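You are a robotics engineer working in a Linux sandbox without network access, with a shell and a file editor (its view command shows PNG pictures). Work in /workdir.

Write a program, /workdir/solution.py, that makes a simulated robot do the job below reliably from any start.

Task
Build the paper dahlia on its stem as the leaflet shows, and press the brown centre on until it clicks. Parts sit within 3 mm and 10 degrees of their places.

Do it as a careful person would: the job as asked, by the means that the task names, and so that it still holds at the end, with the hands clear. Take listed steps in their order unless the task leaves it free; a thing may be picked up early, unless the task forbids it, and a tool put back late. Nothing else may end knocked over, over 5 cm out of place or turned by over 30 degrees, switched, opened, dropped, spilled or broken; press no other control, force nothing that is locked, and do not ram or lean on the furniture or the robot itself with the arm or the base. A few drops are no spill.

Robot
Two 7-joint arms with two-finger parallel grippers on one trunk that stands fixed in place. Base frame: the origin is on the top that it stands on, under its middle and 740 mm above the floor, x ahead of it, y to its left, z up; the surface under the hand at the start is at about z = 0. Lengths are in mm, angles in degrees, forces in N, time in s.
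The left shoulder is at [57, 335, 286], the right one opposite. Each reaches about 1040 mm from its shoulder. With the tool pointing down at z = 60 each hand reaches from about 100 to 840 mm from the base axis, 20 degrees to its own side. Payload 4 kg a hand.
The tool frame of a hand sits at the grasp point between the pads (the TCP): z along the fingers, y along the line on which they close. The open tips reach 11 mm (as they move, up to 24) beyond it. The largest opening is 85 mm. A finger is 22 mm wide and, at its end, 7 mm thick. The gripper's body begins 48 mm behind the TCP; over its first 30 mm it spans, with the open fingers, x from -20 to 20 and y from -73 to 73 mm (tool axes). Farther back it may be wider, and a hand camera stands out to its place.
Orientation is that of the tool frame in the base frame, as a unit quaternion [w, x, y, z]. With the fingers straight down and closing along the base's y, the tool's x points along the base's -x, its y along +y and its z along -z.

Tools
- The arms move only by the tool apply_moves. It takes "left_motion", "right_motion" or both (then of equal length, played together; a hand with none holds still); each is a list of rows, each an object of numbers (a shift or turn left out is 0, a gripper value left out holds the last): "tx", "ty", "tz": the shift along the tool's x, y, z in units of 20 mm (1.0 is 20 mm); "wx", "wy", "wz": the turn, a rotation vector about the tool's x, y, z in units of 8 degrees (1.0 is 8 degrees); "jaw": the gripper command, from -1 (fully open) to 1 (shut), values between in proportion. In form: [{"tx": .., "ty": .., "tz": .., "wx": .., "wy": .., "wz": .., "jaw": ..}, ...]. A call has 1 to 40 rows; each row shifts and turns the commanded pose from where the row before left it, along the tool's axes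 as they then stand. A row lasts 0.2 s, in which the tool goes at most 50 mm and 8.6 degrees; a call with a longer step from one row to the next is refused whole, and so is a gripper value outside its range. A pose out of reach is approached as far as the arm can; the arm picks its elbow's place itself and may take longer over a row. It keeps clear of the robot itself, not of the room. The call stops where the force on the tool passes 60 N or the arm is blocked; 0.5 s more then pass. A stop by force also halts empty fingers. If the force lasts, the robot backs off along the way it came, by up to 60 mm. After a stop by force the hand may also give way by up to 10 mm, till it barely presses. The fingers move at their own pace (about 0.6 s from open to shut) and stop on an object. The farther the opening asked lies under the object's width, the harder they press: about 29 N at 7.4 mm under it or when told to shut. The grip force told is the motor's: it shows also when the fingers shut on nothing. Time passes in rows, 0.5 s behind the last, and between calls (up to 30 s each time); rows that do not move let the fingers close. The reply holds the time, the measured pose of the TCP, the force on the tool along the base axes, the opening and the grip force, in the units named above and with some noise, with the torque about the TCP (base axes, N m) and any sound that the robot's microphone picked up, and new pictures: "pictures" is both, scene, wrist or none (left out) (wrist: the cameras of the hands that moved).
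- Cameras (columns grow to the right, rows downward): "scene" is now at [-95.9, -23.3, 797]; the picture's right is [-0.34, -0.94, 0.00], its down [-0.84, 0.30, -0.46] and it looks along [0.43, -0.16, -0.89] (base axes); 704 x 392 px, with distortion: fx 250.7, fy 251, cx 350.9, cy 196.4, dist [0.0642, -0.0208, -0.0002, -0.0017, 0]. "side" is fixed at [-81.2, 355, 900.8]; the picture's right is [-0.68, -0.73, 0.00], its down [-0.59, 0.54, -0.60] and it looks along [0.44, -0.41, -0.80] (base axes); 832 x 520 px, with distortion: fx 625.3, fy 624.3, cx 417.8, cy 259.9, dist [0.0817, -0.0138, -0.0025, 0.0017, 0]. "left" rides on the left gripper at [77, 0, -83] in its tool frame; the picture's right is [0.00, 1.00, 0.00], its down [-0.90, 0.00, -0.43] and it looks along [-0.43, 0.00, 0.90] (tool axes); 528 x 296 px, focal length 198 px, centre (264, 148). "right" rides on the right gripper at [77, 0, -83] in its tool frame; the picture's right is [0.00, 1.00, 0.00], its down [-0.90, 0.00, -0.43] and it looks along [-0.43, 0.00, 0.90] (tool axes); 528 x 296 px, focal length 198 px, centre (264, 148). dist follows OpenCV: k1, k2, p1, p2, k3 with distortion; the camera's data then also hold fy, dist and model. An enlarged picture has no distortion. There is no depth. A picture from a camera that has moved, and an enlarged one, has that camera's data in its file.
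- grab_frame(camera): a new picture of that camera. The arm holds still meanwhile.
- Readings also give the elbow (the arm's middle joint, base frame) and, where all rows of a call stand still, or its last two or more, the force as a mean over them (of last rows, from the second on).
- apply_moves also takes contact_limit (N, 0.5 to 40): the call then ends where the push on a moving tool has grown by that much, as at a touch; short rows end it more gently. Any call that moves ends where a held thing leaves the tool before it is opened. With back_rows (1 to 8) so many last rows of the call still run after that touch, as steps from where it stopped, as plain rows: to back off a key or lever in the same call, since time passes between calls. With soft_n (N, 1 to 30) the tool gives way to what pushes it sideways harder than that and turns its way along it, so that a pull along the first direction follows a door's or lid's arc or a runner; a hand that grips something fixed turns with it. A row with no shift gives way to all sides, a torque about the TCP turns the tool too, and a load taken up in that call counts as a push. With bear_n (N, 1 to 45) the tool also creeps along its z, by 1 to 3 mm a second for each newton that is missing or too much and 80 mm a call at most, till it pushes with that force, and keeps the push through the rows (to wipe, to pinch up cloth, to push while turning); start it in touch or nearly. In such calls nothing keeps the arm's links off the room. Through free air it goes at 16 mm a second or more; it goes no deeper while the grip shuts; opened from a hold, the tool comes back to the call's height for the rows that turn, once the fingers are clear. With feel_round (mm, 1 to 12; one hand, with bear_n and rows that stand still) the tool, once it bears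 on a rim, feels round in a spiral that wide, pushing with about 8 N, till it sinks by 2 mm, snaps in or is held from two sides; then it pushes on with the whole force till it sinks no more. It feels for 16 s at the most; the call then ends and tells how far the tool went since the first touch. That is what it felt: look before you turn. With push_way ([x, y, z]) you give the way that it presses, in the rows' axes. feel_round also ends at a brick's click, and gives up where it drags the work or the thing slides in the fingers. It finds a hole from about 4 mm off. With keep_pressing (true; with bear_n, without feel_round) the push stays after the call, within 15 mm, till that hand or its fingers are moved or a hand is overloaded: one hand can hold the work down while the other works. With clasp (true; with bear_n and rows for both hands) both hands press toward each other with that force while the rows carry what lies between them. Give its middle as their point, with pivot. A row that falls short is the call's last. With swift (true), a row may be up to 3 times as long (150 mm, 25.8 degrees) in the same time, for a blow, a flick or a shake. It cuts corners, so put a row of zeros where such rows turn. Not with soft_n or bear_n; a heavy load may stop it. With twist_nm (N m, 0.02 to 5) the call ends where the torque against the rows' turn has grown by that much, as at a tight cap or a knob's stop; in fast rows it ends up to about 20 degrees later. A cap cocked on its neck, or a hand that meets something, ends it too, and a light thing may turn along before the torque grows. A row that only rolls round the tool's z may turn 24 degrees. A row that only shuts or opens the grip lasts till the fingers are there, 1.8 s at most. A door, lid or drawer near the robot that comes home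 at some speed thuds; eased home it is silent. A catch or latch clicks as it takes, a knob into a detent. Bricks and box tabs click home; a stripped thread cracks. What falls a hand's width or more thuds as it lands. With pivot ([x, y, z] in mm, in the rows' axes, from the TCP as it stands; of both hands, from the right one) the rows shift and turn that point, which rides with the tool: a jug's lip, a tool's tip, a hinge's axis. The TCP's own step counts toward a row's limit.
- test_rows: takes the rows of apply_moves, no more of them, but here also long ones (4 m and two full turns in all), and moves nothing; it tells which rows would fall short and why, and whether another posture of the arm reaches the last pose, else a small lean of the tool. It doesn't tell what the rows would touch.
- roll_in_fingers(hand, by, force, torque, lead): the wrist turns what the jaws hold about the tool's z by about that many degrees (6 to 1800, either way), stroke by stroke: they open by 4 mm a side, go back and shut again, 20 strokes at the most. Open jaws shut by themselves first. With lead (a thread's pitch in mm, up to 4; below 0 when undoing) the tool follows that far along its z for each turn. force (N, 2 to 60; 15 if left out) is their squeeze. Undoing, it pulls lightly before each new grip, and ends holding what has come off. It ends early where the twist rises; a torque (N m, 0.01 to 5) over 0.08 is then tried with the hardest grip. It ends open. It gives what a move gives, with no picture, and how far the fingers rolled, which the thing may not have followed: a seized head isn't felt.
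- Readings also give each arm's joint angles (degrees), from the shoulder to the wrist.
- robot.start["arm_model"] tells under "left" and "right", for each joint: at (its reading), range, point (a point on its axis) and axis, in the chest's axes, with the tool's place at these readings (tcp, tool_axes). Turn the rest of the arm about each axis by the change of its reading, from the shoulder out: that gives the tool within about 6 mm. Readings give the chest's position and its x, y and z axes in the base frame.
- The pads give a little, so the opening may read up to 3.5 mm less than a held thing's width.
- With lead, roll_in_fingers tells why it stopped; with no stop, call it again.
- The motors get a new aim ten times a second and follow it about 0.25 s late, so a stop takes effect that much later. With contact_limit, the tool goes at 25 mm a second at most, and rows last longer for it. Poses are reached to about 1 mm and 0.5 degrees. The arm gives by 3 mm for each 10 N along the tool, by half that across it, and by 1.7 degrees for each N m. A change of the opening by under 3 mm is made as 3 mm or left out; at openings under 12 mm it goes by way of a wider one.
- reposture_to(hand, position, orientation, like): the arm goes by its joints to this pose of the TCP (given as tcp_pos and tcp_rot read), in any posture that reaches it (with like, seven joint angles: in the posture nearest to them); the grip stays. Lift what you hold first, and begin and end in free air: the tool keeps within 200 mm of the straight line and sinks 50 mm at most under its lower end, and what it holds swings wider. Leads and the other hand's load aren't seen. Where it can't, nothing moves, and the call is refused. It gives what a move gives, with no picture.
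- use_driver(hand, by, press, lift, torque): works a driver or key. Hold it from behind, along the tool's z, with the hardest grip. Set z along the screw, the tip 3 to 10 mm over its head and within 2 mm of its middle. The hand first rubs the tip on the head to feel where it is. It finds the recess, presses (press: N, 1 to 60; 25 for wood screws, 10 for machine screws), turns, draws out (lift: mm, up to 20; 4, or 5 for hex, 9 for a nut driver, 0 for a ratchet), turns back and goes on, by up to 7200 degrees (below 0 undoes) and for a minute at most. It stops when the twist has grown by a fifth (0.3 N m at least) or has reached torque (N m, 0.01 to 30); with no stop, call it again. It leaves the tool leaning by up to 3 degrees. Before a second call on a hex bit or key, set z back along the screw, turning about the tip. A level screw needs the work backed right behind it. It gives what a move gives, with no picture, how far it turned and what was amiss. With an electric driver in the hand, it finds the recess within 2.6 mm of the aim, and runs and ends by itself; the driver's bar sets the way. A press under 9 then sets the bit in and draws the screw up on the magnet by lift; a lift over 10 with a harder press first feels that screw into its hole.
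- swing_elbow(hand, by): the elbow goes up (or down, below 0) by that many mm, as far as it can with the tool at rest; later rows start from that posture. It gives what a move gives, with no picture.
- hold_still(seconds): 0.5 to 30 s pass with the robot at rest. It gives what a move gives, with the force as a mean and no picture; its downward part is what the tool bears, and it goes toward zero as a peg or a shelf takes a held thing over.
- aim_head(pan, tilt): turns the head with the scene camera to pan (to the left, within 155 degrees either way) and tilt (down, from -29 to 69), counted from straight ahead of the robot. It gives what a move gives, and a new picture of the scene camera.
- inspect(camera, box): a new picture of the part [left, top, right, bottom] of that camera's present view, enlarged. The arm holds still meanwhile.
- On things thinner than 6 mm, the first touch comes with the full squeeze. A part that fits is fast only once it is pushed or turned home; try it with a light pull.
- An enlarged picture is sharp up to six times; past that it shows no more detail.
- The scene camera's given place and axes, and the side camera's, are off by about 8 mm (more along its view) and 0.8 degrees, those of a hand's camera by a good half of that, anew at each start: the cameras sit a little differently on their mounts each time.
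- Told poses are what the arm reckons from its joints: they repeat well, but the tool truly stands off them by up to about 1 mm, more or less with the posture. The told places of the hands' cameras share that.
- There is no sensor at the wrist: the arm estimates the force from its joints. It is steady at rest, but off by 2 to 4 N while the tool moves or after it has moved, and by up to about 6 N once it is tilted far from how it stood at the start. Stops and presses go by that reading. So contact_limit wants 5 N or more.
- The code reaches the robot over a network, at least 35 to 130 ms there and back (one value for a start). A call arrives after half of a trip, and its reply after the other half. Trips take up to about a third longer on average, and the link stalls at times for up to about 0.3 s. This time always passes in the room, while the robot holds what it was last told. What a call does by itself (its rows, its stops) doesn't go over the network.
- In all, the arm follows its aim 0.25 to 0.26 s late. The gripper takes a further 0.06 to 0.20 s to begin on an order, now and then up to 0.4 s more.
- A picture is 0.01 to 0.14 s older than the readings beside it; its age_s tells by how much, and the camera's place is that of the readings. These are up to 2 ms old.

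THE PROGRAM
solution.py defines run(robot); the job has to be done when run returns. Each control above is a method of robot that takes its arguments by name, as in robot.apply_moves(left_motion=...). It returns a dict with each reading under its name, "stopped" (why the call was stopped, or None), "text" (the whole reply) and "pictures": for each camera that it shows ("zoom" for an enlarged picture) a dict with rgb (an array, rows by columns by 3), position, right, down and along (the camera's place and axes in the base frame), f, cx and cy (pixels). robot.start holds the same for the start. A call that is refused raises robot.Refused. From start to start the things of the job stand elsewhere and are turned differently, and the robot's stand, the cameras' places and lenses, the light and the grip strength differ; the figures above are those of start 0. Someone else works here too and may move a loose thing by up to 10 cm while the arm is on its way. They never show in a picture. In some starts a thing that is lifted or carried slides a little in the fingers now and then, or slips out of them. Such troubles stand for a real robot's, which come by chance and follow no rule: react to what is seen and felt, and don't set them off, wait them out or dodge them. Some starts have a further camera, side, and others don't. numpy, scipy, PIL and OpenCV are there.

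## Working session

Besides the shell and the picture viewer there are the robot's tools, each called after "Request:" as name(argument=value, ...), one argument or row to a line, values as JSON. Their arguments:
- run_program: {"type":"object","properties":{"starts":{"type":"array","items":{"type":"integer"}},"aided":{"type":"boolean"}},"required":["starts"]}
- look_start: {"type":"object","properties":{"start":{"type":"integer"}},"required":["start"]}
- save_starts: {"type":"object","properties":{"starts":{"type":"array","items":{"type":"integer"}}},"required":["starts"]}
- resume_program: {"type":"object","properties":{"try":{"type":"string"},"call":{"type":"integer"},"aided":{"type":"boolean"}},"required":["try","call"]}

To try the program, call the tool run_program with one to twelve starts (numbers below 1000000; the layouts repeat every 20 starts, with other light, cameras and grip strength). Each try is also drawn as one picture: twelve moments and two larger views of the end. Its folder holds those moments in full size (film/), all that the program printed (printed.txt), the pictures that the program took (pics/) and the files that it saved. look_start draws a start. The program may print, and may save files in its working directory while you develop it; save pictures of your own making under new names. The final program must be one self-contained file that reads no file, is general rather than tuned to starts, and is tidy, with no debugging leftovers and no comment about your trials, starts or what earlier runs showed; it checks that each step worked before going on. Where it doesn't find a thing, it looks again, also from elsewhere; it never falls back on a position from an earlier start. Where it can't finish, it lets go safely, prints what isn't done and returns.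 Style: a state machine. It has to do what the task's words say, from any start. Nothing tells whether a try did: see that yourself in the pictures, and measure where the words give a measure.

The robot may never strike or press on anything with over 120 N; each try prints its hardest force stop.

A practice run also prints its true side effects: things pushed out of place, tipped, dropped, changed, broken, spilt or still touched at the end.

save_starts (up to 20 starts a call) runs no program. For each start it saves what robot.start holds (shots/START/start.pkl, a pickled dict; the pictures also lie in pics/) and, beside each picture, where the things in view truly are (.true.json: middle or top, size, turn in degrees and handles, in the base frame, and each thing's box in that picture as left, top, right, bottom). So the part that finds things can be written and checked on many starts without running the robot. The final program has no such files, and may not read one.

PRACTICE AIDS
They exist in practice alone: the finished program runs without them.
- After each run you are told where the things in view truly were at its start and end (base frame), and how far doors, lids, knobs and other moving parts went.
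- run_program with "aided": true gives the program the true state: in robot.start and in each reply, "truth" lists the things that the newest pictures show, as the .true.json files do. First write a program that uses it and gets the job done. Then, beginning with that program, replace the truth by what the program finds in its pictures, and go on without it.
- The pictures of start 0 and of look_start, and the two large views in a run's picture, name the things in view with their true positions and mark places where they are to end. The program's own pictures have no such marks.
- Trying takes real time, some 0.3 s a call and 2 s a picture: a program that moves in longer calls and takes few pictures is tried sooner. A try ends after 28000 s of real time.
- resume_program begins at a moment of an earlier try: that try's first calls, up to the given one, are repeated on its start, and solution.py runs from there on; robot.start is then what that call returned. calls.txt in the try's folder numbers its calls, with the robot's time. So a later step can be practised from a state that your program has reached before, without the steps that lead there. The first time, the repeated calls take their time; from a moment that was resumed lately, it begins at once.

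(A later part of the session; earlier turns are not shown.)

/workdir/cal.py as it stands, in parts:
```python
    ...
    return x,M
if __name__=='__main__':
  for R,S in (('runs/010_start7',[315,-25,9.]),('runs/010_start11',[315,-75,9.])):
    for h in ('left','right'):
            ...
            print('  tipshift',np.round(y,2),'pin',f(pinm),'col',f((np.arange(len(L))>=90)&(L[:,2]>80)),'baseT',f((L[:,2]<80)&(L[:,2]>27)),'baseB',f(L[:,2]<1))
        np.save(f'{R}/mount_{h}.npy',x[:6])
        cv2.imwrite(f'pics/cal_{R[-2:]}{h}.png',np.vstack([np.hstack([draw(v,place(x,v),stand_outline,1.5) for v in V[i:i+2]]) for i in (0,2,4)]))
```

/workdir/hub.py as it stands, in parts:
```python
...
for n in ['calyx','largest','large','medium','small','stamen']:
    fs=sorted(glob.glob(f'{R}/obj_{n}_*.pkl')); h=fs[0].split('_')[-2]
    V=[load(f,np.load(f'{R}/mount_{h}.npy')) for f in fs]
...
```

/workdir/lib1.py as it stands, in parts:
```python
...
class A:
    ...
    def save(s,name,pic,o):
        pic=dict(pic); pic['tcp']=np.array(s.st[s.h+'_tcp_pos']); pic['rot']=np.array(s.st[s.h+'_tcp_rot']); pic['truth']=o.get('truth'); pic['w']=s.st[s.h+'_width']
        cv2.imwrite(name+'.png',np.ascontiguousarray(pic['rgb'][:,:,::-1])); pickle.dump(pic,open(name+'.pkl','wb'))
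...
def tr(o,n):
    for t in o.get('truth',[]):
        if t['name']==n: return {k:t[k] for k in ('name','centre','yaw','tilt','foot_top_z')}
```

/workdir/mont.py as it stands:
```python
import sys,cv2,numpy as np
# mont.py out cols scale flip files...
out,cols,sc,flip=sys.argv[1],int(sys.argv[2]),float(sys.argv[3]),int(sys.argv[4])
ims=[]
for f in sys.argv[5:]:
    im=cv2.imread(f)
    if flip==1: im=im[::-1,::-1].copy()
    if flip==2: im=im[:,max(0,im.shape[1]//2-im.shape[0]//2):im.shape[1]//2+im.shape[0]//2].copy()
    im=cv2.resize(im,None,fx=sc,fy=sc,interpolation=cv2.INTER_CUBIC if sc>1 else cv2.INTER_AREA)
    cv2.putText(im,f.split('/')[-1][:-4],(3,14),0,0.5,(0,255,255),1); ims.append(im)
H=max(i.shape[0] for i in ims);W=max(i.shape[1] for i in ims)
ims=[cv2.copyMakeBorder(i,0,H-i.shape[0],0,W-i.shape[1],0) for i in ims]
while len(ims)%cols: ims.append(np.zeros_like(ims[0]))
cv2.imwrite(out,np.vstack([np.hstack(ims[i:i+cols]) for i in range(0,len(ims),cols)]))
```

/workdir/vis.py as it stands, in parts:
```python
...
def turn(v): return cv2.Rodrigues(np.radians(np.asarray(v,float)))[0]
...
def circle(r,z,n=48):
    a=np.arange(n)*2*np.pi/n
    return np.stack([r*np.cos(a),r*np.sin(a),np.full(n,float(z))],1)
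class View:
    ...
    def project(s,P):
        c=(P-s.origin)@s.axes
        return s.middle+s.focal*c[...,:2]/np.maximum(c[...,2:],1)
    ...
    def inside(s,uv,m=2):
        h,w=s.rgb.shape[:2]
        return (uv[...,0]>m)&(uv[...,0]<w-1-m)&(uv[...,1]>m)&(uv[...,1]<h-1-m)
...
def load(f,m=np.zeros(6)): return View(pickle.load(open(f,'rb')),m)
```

```bash
cd /workdir && cat > shape.py <<'E'
from vis import *
import glob,sys
np.set_printoptions(precision=2,suppress=True,linewidth=170)
COL=dict(calyx=(68,128,.42,1),largest=(315,343,.6,1),large=(344,365,.72,1),medium=(3,32,.55,1),small=(335,378,.17,.7),stamen=(34,62,.5,1),flower=(5,40,.5,1))
def mask_of(v,n):
    hsv=cv2.cvtColor(v.image/255,cv2.COLOR_RGB2HSV); h0,h1,s0,s1=COL[n]
    return (((hsv[...,0]-h0)%360<h1-h0)&(hsv[...,1]>s0)&(hsv[...,1]<=s1)&(hsv[...,1]*hsv[...,2]>.025)).astype(np.uint8)
def blob(m,uv):
    m=cv2.morphologyEx(m,cv2.MORPH_CLOSE,np.ones((3,3),np.uint8))
    cs=[c for c in cv2.findContours(m,cv2.RETR_EXTERNAL,cv2.CHAIN_APPROX_NONE)[0]]
    c=max(cs,key=lambda c:cv2.contourArea(c)/(30+np.linalg.norm(c.mean((0,1))-uv)))
    return cv2.drawContours(np.zeros_like(m),[c],0,1,-1)
def sdf(m):
    a=cv2.distanceTransform(1-m,cv2.DIST_L2,cv2.DIST_MASK_PRECISE); b=cv2.distanceTransform(m,cv2.DIST_L2,cv2.DIST_MASK_PRECISE)
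    return cv2.GaussianBlur(np.where(m>0,.5-b,a-.5).astype(np.float32),(0,0),.7)
def petals(ctrl,fold):
    # ctrl: kinds x J x (r,y,z) -> petals x J x 2 x 3
    out=[]
    for k in range(fold*len(ctrl)):
        c=ctrl[k%len(ctrl)]; R=turn([0,0,360*k/(fold*len(ctrl))])
        out.append(np.stack([c,c*[1,-1,1]],1)@R.T)
    return np.array(out)
HUB=np.vstack([circle(9.5,0,16),circle(9.5,10,16)])
def silhouette(v,P,pose):
    uv=np.round(v.project(P@pose[1].T+pose[0])*8).astype(np.int32); m=np.zeros(v.rgb.shape[:2],np.uint8)
    for p in uv:
        for j in range(len(p)-1): cv2.fillConvexPoly(m,cv2.convexHull(p[j:j+2].reshape(4,2)),1,shift=3)
    cv2.fillConvexPoly(m,cv2.convexHull(np.round(v.project(HUB@pose[1].T+pose[0])*8).astype(np.int32)),1,shift=3)
    return cv2.drawContours(m,cv2.findContours(m,cv2.RETR_EXTERNAL,cv2.CHAIN_APPROX_NONE)[0],-1,1,-1)
def edgepts(P,k=4):
    t=(np.arange(k)+1)/k
    E=P[:,:-1,None]*(1-t[None,None,:,None,None])+P[:,1:,None]*t[None,None,:,None,None]
    return np.vstack([E.reshape(-1,3),P[:,-1].mean(1)])
def look(f,uv):
    from scipy.ndimage import map_coordinates
    return map_coordinates(f,uv[:,::-1].T,order=1,mode='nearest')
SS=np.array([0,.2,.4,.55,.7,.85,1.])
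def param(q,prof):
    z0,L,a,b,W,c=q; s=np.linspace(0,1,41); th=np.radians(a+b*s)
    r=8.5+L*np.r_[0,np.cumsum((np.cos(th[1:])+np.cos(th[:-1]))/2)]/40; z=z0+L*np.r_[0,np.cumsum((np.sin(th[1:])+np.sin(th[:-1]))/2)]/40
    r,z,th=[np.interp(SS,s,x) for x in (r,z,th)]; w=W*prof; lift=c*prof**2
    return np.stack([r-lift*np.sin(th),w,z+lift*np.cos(th)],1)
INIT=dict(calyx=(6,[[1.5,48,0,0,9,2]]),largest=(7,[[1.5,73,0,10,17,3],[2,68,2,10,16,3]]),large=(7,[[1.5,64,5,20,15,3],[2,59,7,20,14,3]]),
 medium=(6,[[1.5,57,12,35,13,3],[2,53,14,35,12,3]]),small=(6,[[1.5,47,20,40,10,2],[2,44,22,40,9,2]]),stamen=(10,[[1.5,28,30,50,2.6,.3],[2,26,32,50,2.5,.3]]))
if __name__=='__main__':
  res={}
  for n in sys.argv[1:]:
    fold,Q=INIT[n]; Q=np.array(Q,float); prof=np.array([.2,.35,.6,.9,1,.6,.02]) if n!='stamen' else np.array([.4,.55,.75,.95,1,.8,.3])
    G=[]
    for R in ('runs/010_start7','runs/010_start11'):
        fs=sorted(glob.glob(f'{R}/obj_{n}_*.pkl'))[:4]; h=fs[0].split('_')[-2]
        t=[t for t in pickle.load(open(fs[0],'rb'))['truth'] if t['name'].split()[0]==n][0]
        if t['tilt']>2: continue
        V=[load(f,np.load(f'{R}/mount_{h}.npy')) for f in fs]
        Rm=turn([0,0,t['yaw']]); p=np.array([*t['centre'][:2],t['foot_top_z'][0]])-Rm[:,0]*{'largest':3,'large':2.5}.get(n,0)
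        for v in V: v.m=blob(mask_of(v,n),v.project(p)); v.f=sdf(v.m)
        G.append((V,p,Rm))
    def poses(y): return [(p+[y[3*i],y[3*i+1],0],turn([0,0,y[3*i+2]])@Rm) for i,(V,p,Rm) in enumerate(G)]
    ny=3*len(G)
    for stage in (0,1):
        if stage==0: x=np.r_[np.zeros(ny),Q.ravel(),prof]; ctrl=lambda x:np.array([param(q,x[-7:]) for q in x[ny:-7].reshape(Q.shape)]); sg=np.r_[np.full(ny,2),np.tile([.3,10,10,20,3,2],len(Q)),np.full(7,.15)]
        else: c0=ctrl(x); x=np.r_[x[:ny],c0.ravel()]; ctrl=lambda x:x[ny:].reshape(c0.shape); sg=np.r_[np.full(ny,2),np.full(c0.size,.5)]
        x0=x.copy()
        for it in range(8):
            P=petals(ctrl(x),fold); E=edgepts(P); K=[]
            for (V,_,_),pose in zip(G,poses(x)):
                for v in V:
                    uv=v.project(E@pose[1].T+pose[0]); K.append((look(sdf(silhouette(v,P,pose)),uv)>-1.2)&v.inside(uv))
            def r(x):
                E=edgepts(petals(ctrl(x),fold)); o=[]; k=iter(K)
                for (V,_,_),pose in zip(G,poses(x)):
                    for v in V: o.append(look(v.f,v.project(E[next(k)]@pose[1].T+pose[0])))
                return np.concatenate(o+[(x-x0)/sg])
            x=least_squares(r,x,loss='soft_l1',f_scale=.7,x_scale=sg,max_nfev=6,diff_step=None).x
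        e=r(x)[:-len(x)]; print(n,stage,'med px',np.median(abs(e)),'p90',np.percentile(abs(e),90),x[:ny])
        if stage==0: print(x[ny:-7].reshape(Q.shape),x[-7:])
    print(np.round(ctrl(x),1).tolist()); np.save(f'ctrl_{n}.npy',ctrl(x))
    ims=[]; P=petals(ctrl(x),fold)
    for v in G[0][0]:
        s=silhouette(v,P,poses(x)[0]); im=v.rgb[:,:,::-1].copy(); im[(s>0)&(v.m==0)]=(255,255,0); im[(s==0)&(v.m>0)]=255; ims.append(im[:,70:460])
        print('  iou',(s&v.m).sum()/(s|v.m).sum())
    cv2.imwrite(f'pics/shape_{n}.png',np.hstack(ims))
E
time python3 shape.py calyx largest large medium small stamen && python3 mont.py pics/m1.png 1 1 0 pics/shape_{calyx,largest,large,medium,small,stamen}.png
```

```text
calyx 0 med px 0.4930497109889984 p90 1.2701190948486323 [ 1.    0.21  0.21 -0.36  0.35 -0.46]
[[ 1.96 47.69  2.54  1.32  9.52  1.03]] [0.37 0.45 0.61 0.91 1.15 0.74 0.11]
calyx 1 med px 0.45791806280612946 p90 1.1237754464149476 [ 0.97  0.24  0.24 -0.38  0.39 -0.48]
[[[17.6, 4.2, 2.7], [18.9, 4.4, 2.7], [28.7, 6.1, 3.6], [35.4, 9.0, 4.2], [40.9, 10.9, 4.7], [46.5, 8.8, 5.1], [56.2, 1.1, 4.4]]]
  iou 0.8744932877072914
  iou 0.8830578258464942
  iou 0.8900240384615384
  iou 0.8757023898178864
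largest 0 med px 0.4295292943716049 p90 1.1113964676856996 [ 0.08 -0.9  -0.02  1.05 -0.25  0.44]
[[ 1.68 72.39  0.09 15.51 14.72  2.44]
 [ 2.41 66.78  2.01 12.9  14.57  2.64]] [0.2  0.35 0.6  0.9  1.02 0.57 0.05]
largest 1 med px 0.40154406428337097 p90 1.1032412767410278 [ 0.09 -0.82 -0.03  1.06 -0.21  0.39]
[[[31.1, 2.6, 2.0], [61.3, 19.4, 12.4], [56.7, 15.5, 8.1], [65.5, 10.7, 8.8], [62.9, 12.4, 8.7], [68.4, 8.9, 9.8], [80.0, 0.8, 11.2]], [[-0.5, 2.9, -18.3], [63.4, 19.1, 9.9], [33.5, 10.4, 5.5], [64.7, 29.6, -9.2], [60.8, 11.1, 10.5], [65.9, 6.9, 11.2], [74.4, 0.9, 12.0]]]
  iou 0.96385313257018
  iou 0.9259416220797796
  iou 0.897275870793624
  iou 0.8958776633472352
large 0 med px 0.5565884709358215 p90 1.5368624448776245 [ 0.94 -0.43 -0.07 -0.75  0.45 -0.52]
[[ 1.4  63.38  4.5  24.83 16.26  1.06]
 [ 2.39 58.69  7.44 21.22 15.67  0.82]] [0.2  0.35 0.6  0.9  0.84 0.45 0.05]
large 1 med px 0.5375563502311707 p90 1.4417989253997803 [ 0.98 -0.41 -0.08 -0.72  0.49 -0.5 ]
[[[8.5, 3.3, 1.4], [21.1, 5.7, 3.1], [33.4, 9.8, 5.9], [53.3, 12.3, 12.5], [57.9, 8.9, 14.8], [60.1, 7.2, 16.0], [68.7, 0.8, 19.4]], [[8.5, 3.1, 2.4], [20.1, 5.5, 4.4], [31.4, 9.4, 7.4], [49.4, 12.2, 12.7], [57.4, 6.0, 17.6], [57.3, 6.0, 17.6], [63.9, 0.9, 20.3]]]
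  iou 0.9785279820211544
  iou 0.9822431497135077
  iou 0.9677614218039615
  iou 0.9777856248595551
medium 0 med px 0.6229774653911591 p90 1.5790467858314514 [-0.24 -0.64 -0.53]
[[ 0.99 55.64  8.2  43.17 13.93  0.26]
 [ 1.73 51.94 14.29 34.78 13.43  1.3 ]] [0.2  0.35 0.6  1.15 0.83 0.45 0.07]
medium 1 med px 0.5904257893562317 p90 1.5247068405151367 [-0.23 -0.63 -0.48]
[[[8.5, 2.8, 1.0], [19.3, 4.9, 3.4], [29.8, 8.4, 7.5], [37.9, 15.2, 11.9], [43.8, 11.6, 16.1], [49.7, 6.4, 22.3], [55.9, 0.8, 27.7]], [[8.5, 2.7, 1.8], [18.3, 4.7, 5.0], [27.6, 8.1, 9.6], [33.6, 15.4, 14.7], [41.7, 10.2, 18.5], [46.4, 6.1, 23.5], [52.1, 0.7, 28.4]]]
  iou 0.9762766792414613
  iou 0.9736754917020571
  iou 0.9680626489615254
  iou 0.9683000244054559
small 0 med px 0.6364041566848755 p90 1.9426716566085818 [-0.18 -0.31 -0.06]
[[ 4.99 48.45 -7.58 91.92 10.43  0.96]
 [ 2.51 48.75 -0.86 90.93  9.93  4.06]] [2.23 3.44 2.84 1.17 0.8  0.4  0.09]
small 1 med px 0.4046540707349777 p90 1.2477615475654602 [-0.24 -0.7  -0.09]
[[[9.1, 23.3, 9.7], [18.5, 33.8, 15.5], [21.6, 30.9, 14.9], [32.5, 11.6, 13.4], [36.7, 7.9, 21.3], [42.7, 1.4, 31.4], [43.3, 0.3, 31.5]], [[8.8, 22.2, 22.7], [0.1, 34.9, 30.3], [1.5, 34.4, 28.2], [28.2, 11.6, 16.7], [34.4, 7.7, 22.0], [37.8, 3.4, 29.4], [40.1, 0.9, 32.7]]]
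  iou 0.9840551995038247
  iou 0.9713746178286673
  iou 0.9693814466534344
  iou 0.9682133962511469
stamen 0 med px 1.1711922883987427 p90 3.1474872112274173 [ 0.6   0.51 -0.16 -0.52  0.35 -0.58]
[[  2.28  31.79  -7.25 125.     1.44   0.45]
 [  2.43  53.8  -45.25 237.86   1.59   1.97]] [0.4  1.77 2.11 2.1  2.18 1.25 0.44]
stamen 1 med px 0.7782610058784485 p90 2.410370111465454 [ 0.59  0.69 -0.06 -0.59  0.44 -0.33]
[[[16.5, -0.2, 3.1], [21.8, 2.2, 9.8], [22.6, 2.8, 15.1], [22.8, 2.5, 16.6], [22.9, 2.4, 16.8], [23.3, 2.0, 19.2], [24.2, 0.8, 22.3]], [[8.6, 1.4, -7.2], [22.3, 4.4, 14.9], [21.6, 5.2, 9.9], [21.2, 2.4, 17.5], [21.5, 2.0, 20.2], [21.9, 1.7, 21.8], [22.2, 0.8, 24.0]]]
  iou 0.9345504540222535
  iou 0.9461593929196854
  iou 0.9211397766653832
  iou 0.9280376868096166
real	0m12.781s
user	0m22.129s
sys	0m0.258s
```

View /workdir/pics/m1.png

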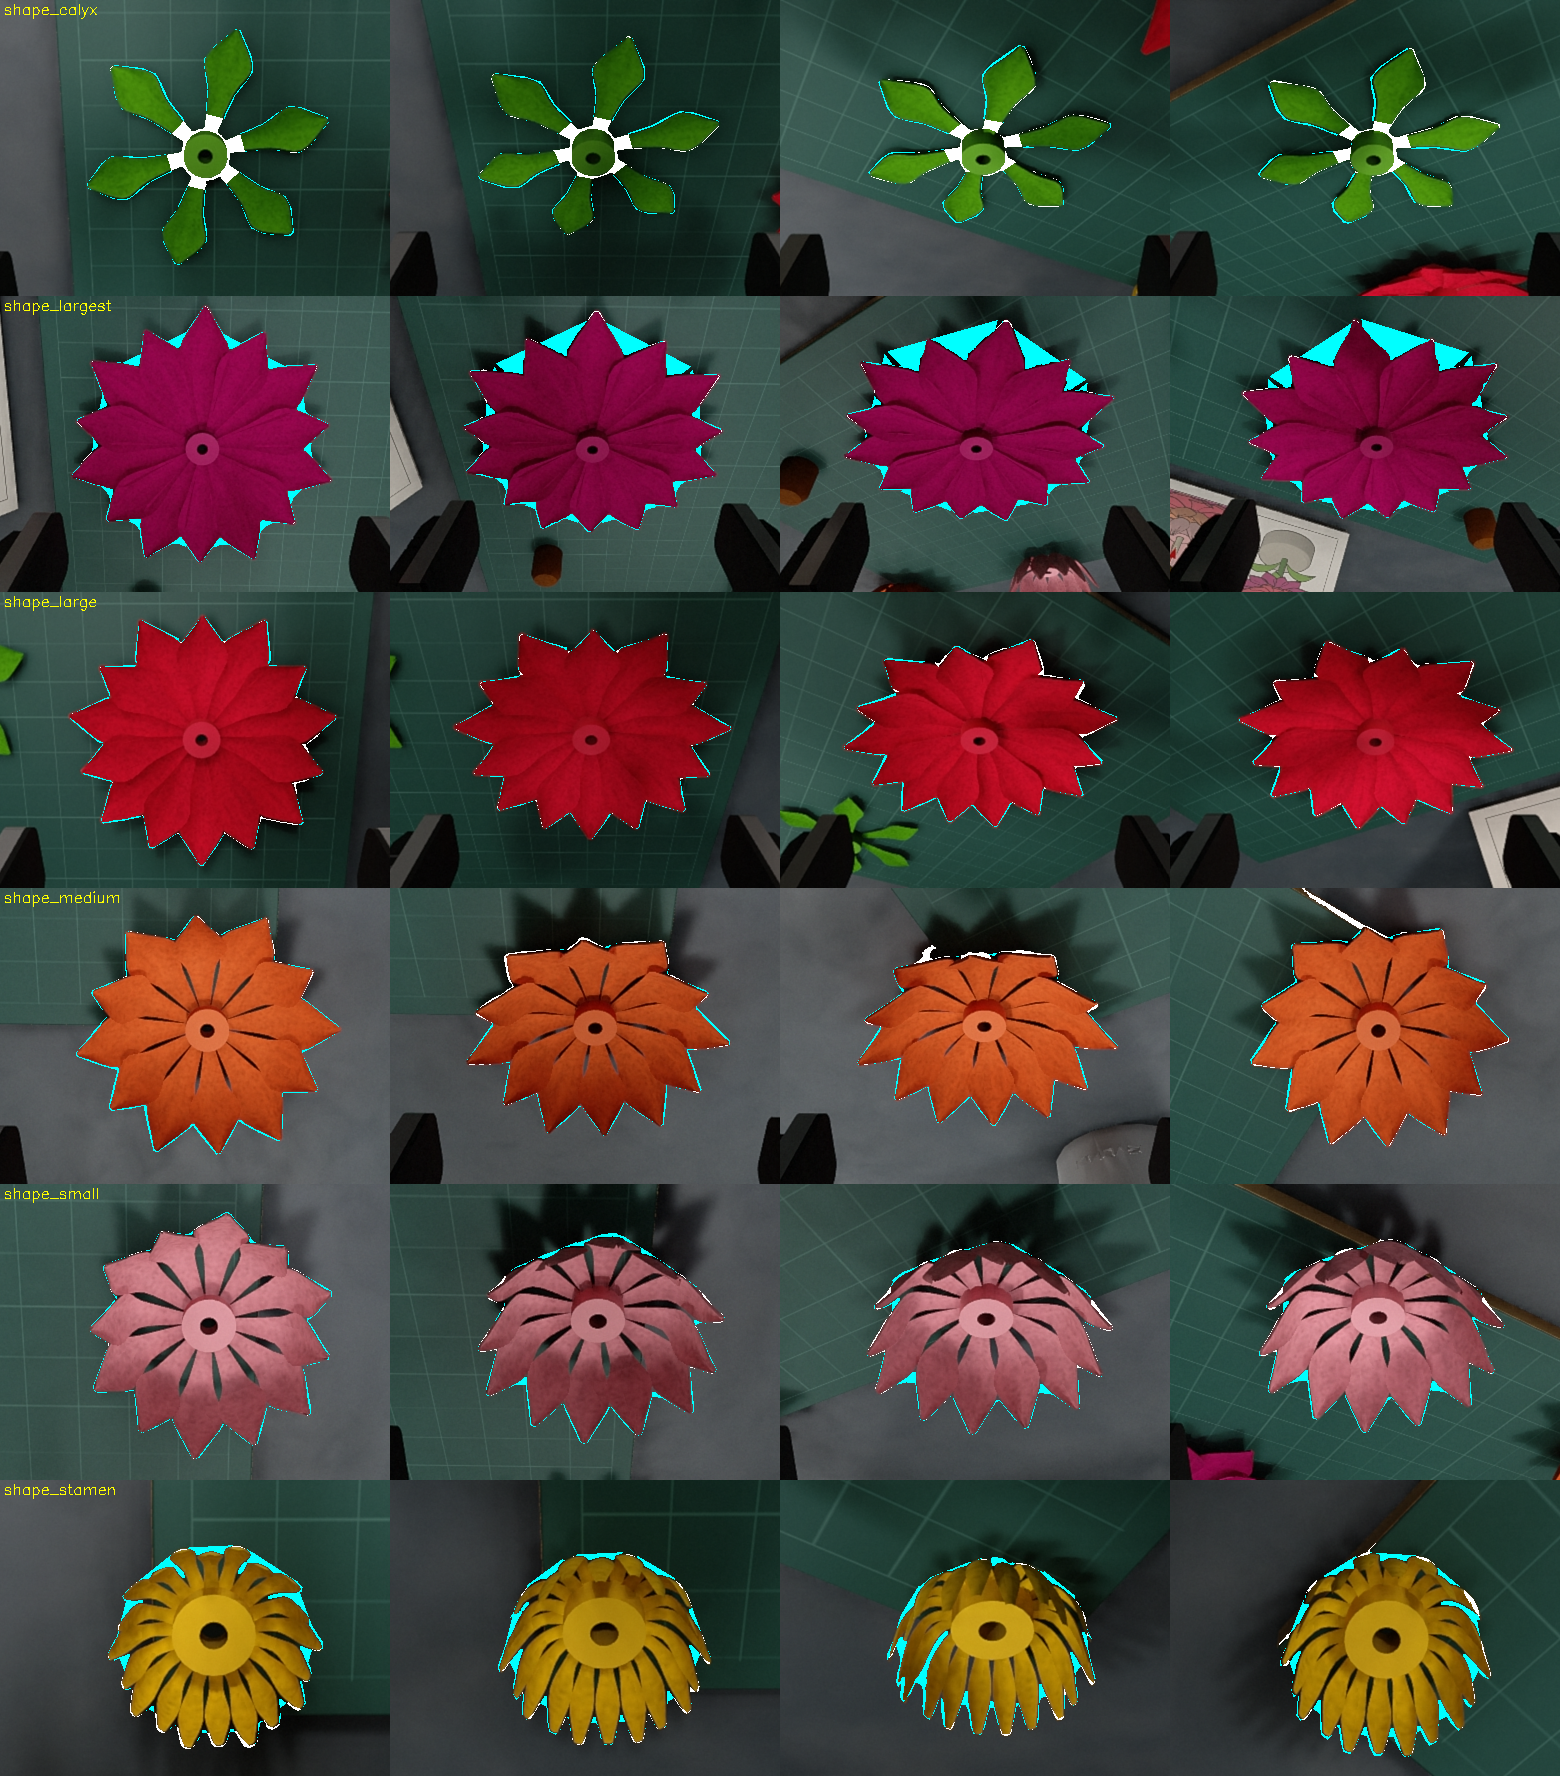

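```bash
cd /workdir && cat > shape2.py <<'E'
from vis import *
from shape import mask_of
import glob,sys
np.set_printoptions(precision=2,suppress=True,linewidth=170)
SS=np.array([0,.2,.4,.55,.7,.85,1.])
def petal(q,prof):
    z0,L,a,b,W,c=q; th=np.radians(a+b*SS); mid=(th[1:]+th[:-1])/2
    r=8.5+L*np.r_[0,np.cumsum(np.cos(mid)*np.diff(SS))]; z=z0+L*np.r_[0,np.cumsum(np.sin(mid)*np.diff(SS))]
    lift=c*prof; e=np.stack([r-lift*np.sin(th),W*prof,z+lift*np.cos(th)],1)
    return np.stack([e,np.stack([r,0*r,z],1),e*[1,-1,1]],1)
def build(Q,prof,fold):
    n=fold*len(Q); P=[petal(q,prof) for q in Q]
    P=np.array([P[k%len(Q)]@turn([0,0,360*k/n]).T for k in range(n)])
    return np.stack([P[:,:-1,:-1],P[:,1:,:-1],P[:,1:,1:],P[:,:-1,1:]],3).reshape(-1,4,3)
HUB=np.vstack([circle(9.5,0,24),circle(9.5,10,24)])
def render(v,F,pose,k=2):
    h,w=v.rgb.shape[:2]; m=np.zeros((h*k,w*k),np.uint8)
    px=lambda X:np.round(((v.project(X@pose[1].T+pose[0])+.5)*k-.5)*16).astype(np.int32)
    for p in px(F): cv2.fillConvexPoly(m,p,255,shift=4)
    cv2.fillConvexPoly(m,cv2.convexHull(px(HUB)),255,shift=4)
    return cv2.resize(m,(w,h),interpolation=cv2.INTER_AREA).astype(np.float32)/255
INIT=dict(calyx=(6,[[1.5,48,0,0,10,1]]),largest=(7,[[1.5,72,0,15,15,2],[2.3,67,2,13,15,2]]),large=(7,[[1.5,63,5,24,14,2],[2.3,59,7,21,14,2]]),
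 medium=(6,[[1.5,56,10,40,12,2],[2.3,52,14,35,12,2]]),small=(6,[[1.5,47,15,50,9,2],[2.3,44,20,45,9,2]]),stamen=(10,[[1.5,28,25,65,2.6,.3],[2.3,26,32,60,2.5,.3]]))
if __name__=='__main__':
  for n in sys.argv[1:]:
    fold,Q=INIT[n]; Q=np.array(Q,float); prof=np.array([.2,.35,.56,.85,1,.6,.03]) if n!='stamen' else np.array([.4,.55,.75,.95,1,.8,.3])
    G=[]
    for R in ('runs/010_start7','runs/010_start11'):
        fs=sorted(glob.glob(f'{R}/obj_{n}_*.pkl'))[:4]; h=fs[0].split('_')[-2]
        t=[t for t in pickle.load(open(fs[0],'rb'))['truth'] if t['name'].split()[0]==n][0]
        if t['tilt']>2: continue
        V=[load(f,np.load(f'{R}/mount_{h}.npy')) for f in fs]
        Rm=turn([0,0,t['yaw']]); p=np.array([*t['centre'][:2],t['foot_top_z'][0]])-Rm[:,0]*{'largest':3,'large':2.5}.get(n,0)
        for v in V: v.m=mask_of(v,n).astype(np.float32)
        G.append((V,p,Rm))
    def poses(y): return [(p+[y[3*i],y[3*i+1],0],turn([0,0,y[3*i+2]])@Rm) for i,(V,p,Rm) in enumerate(G)]
    ny=3*len(G); u=.4 if n=='stamen' else 1
    x=np.r_[np.zeros(ny),Q.ravel(),prof]; x0=x.copy()
    sg=np.r_[np.full(ny,2),np.tile([.2,5,10,20,2*u,1.5*u],len(Q)),[.05,.05,.05,.1,.01,.1,.1]]
    st=np.r_[np.full(ny,.3),np.tile([.3,.4,.6,1.2,.3*u,.4*u],len(Q)),np.full(7,.04)]
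    F=lambda x:build(x[ny:-7].reshape(Q.shape),x[-7:],fold)
    for s in (4,3,3,2,2,1.5,1.5,1.5):
        def r(x):
            f=F(x); return np.concatenate([cv2.GaussianBlur(render(v,f,pose)-v.m,(0,0),s)[::2,::2].ravel() for (V,_,_),pose in zip(G,poses(x)) for v in V]+[(x-x0)/sg*.5])
        r0=r(x); J=np.stack([(r(x+d)-r(x-d))/2 for d in np.diag(st)],1); w=1/(1+(r0/.3)**2); w[-len(x):]=1
        x=x-st*np.linalg.solve(J.T@(J*w[:,None])+.05*np.eye(len(x)),J.T@(w*r0))
    print(n,x[:ny],'\n',x[ny:-7].reshape(Q.shape),x[-7:]); np.save(f'shape_{n}.npy',x[ny:])
    f=F(x).reshape(-1,3); print(' size',np.ptp(f,axis=0),f[:,2].max())
    ims=[]
    for v in G[0][0]:
        s=render(v,F(x),poses(x)[0])>.5; m=v.m>0; im=v.rgb[:,:,::-1].copy(); im[s&~m]=(255,255,0); im[~s&m]=255; ims.append(im[:,70:460])
    cv2.imwrite(f'pics/shape_{n}.png',np.hstack(ims))
E
export OMP_NUM_THREADS=1; (python3 shape2.py calyx largest large >a.txt &  python3 shape2.py medium small stamen > b.txt; wait); cat a.txt b.txt; python3 mont.py pics/m1.png 1 1 0 pics/shape_{calyx,largest,large,medium,small,stamen}.png
```

```text
calyx [ 0.98  0.23  0.17 -0.38  0.36 -0.5 ] 
 [[ 1.58 47.66  2.27  2.32 10.9   1.54]] [0.32 0.38 0.52 0.78 1.   0.63 0.11]
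 size [112.13  98.24   3.34] 4.915213007234625
largest [ 0.08 -0.91 -0.02  1.05 -0.25  0.41] 
 [[ 1.62 72.5  -0.95 17.53 14.76  2.33]
 [ 2.23 66.76  1.96 13.16 14.67  2.03]] [0.2  0.38 0.58 0.84 1.   0.55 0.05]
 size [154.44 156.36  10.61] 12.224942698206071
large [ 0.96 -0.47 -0.08 -0.68  0.45 -0.49] 
 [[ 1.26 63.08  6.99 20.26 13.72 -0.23]
 [ 2.24 58.64  7.   22.42 13.24  0.48]] [0.2  0.38 0.59 1.   1.   0.52 0.07]
 size [132.34 133.95  19.27] 20.485437481991006
medium [-0.22 -0.62 -0.51] 
 [[ 1.59 54.75 11.76 34.92 11.78 -0.9 ]
 [ 2.08 52.14  9.62 43.98 11.34  0.95]] [0.21 0.46 0.7  1.24 0.98 0.51 0.08]
 size [111.25 103.7   27.39] 28.802543683492484
small [-0.21 -0.68 -0.07] 
 [[ 1.23 48.06 10.19 62.65  9.11  0.03]
 [ 0.71 48.02  7.49 76.6   9.08  2.23]] [0.29 0.46 0.68 1.3  0.97 0.52 0.14]
 size [85.54 79.24 32.01] 32.71935721931984
stamen [ 0.61  0.7   0.01 -0.61  0.44 -0.28] 
 [[ 0.19 29.84 13.3  84.71  3.18  0.9 ]
 [-0.   28.92 27.34 66.57  2.91 -0.13]] [0.44 0.69 1.05 1.09 0.97 0.62 0.41]
 size [48.04 45.85 23.9 ] 23.848302267163252
```

View /workdir/pics/m1.png

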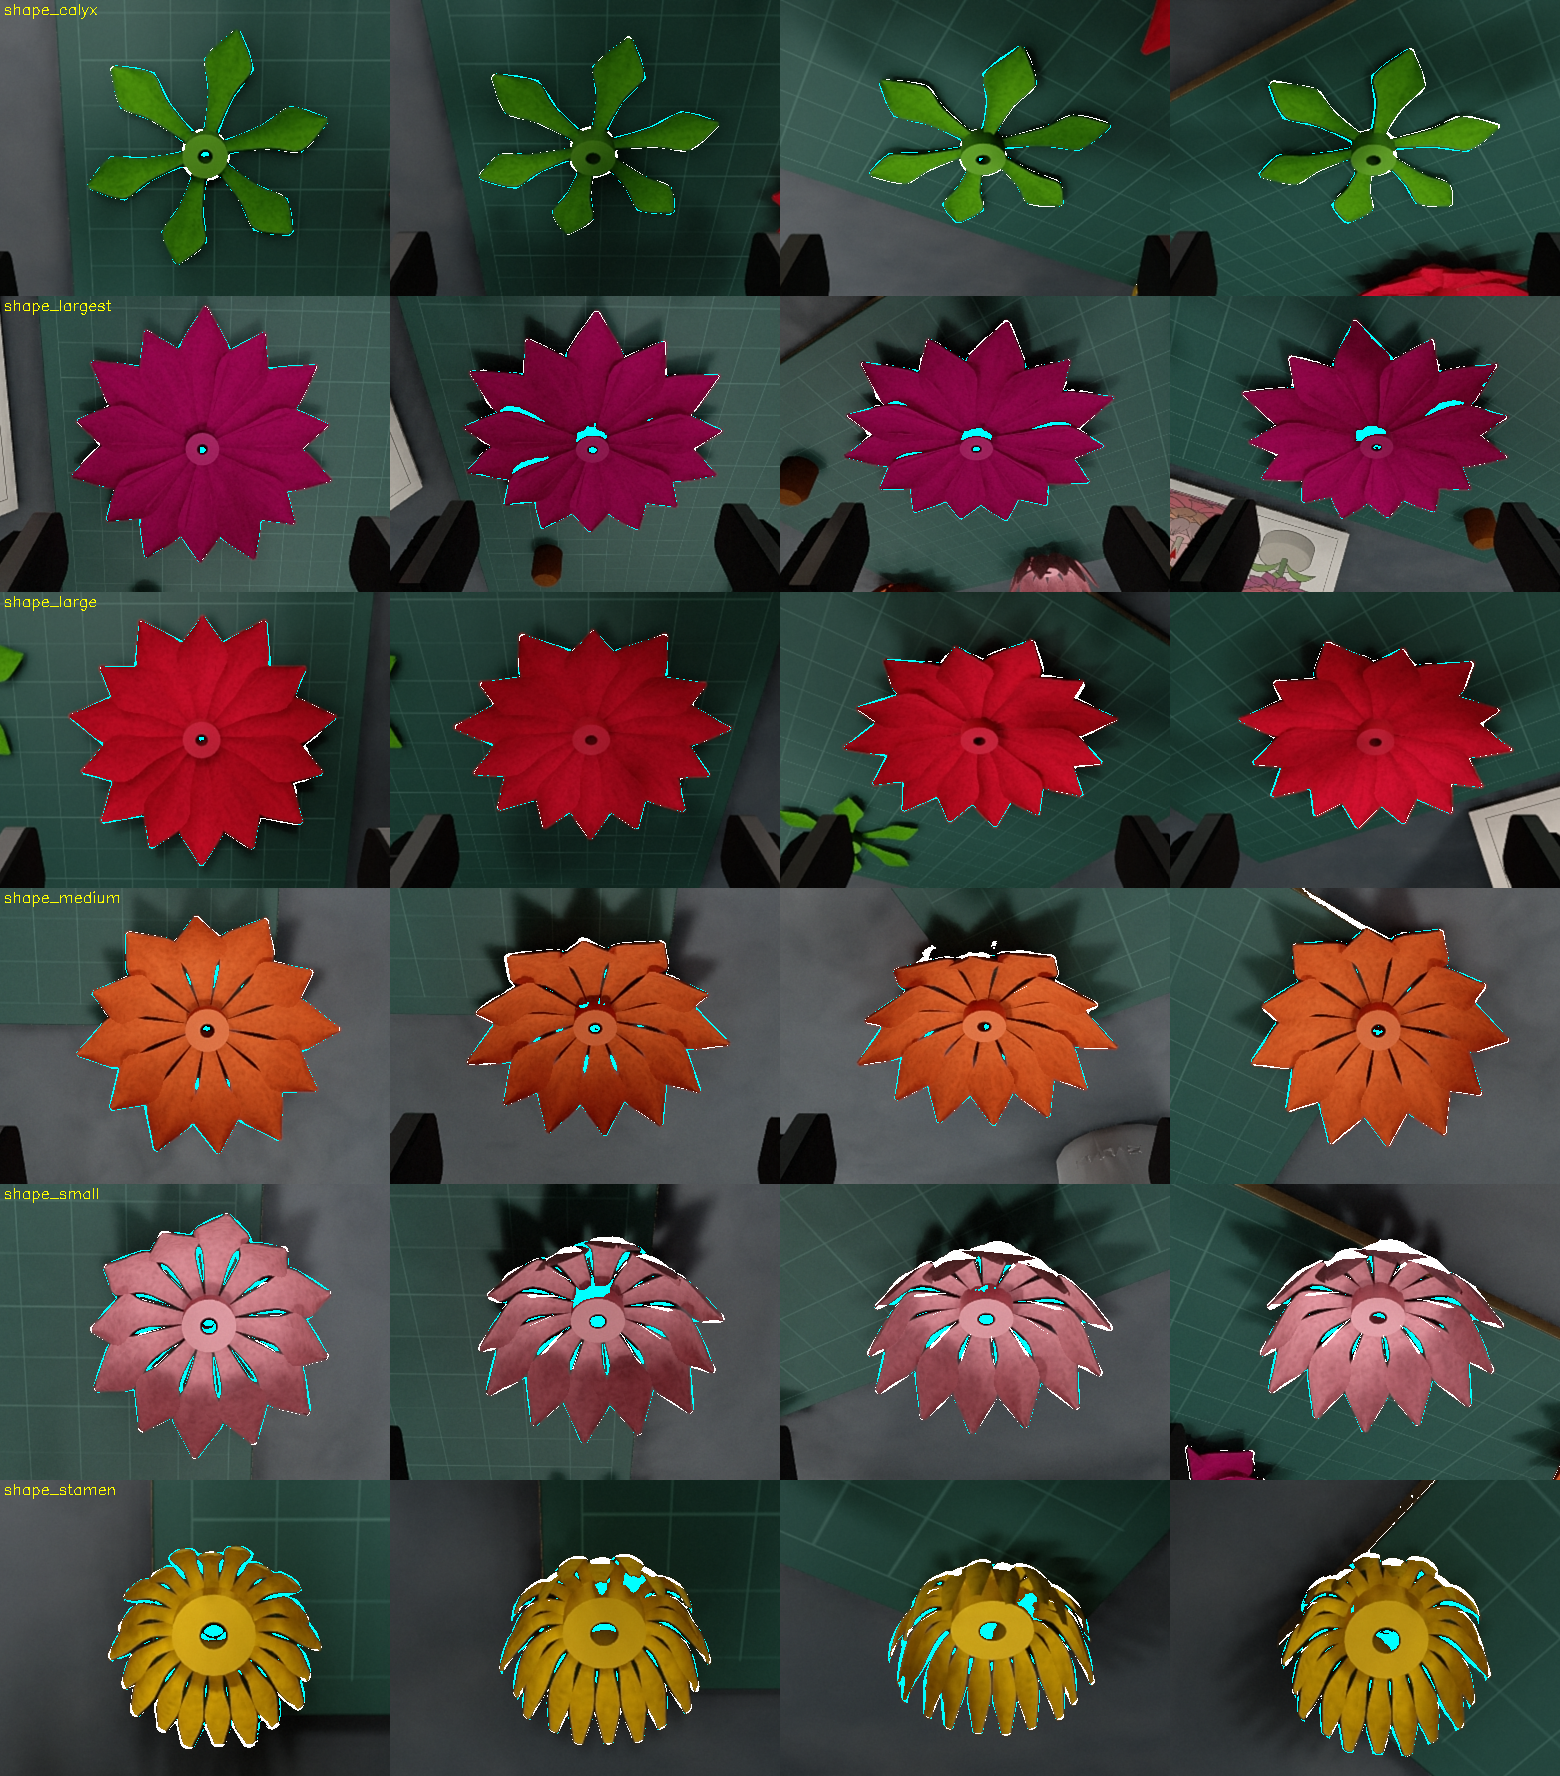

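```bash
cd /workdir && python3 mont.py pics/m1.png 2 1.5 0 runs/005_start6/{small_petal_ring,stamen_ring,medium_petal_ring,flower_centre}_side.png runs/010_start7/obj_small_left_1.png runs/010_start11/obj_small_left_1.png
```

```text
(no output)
```

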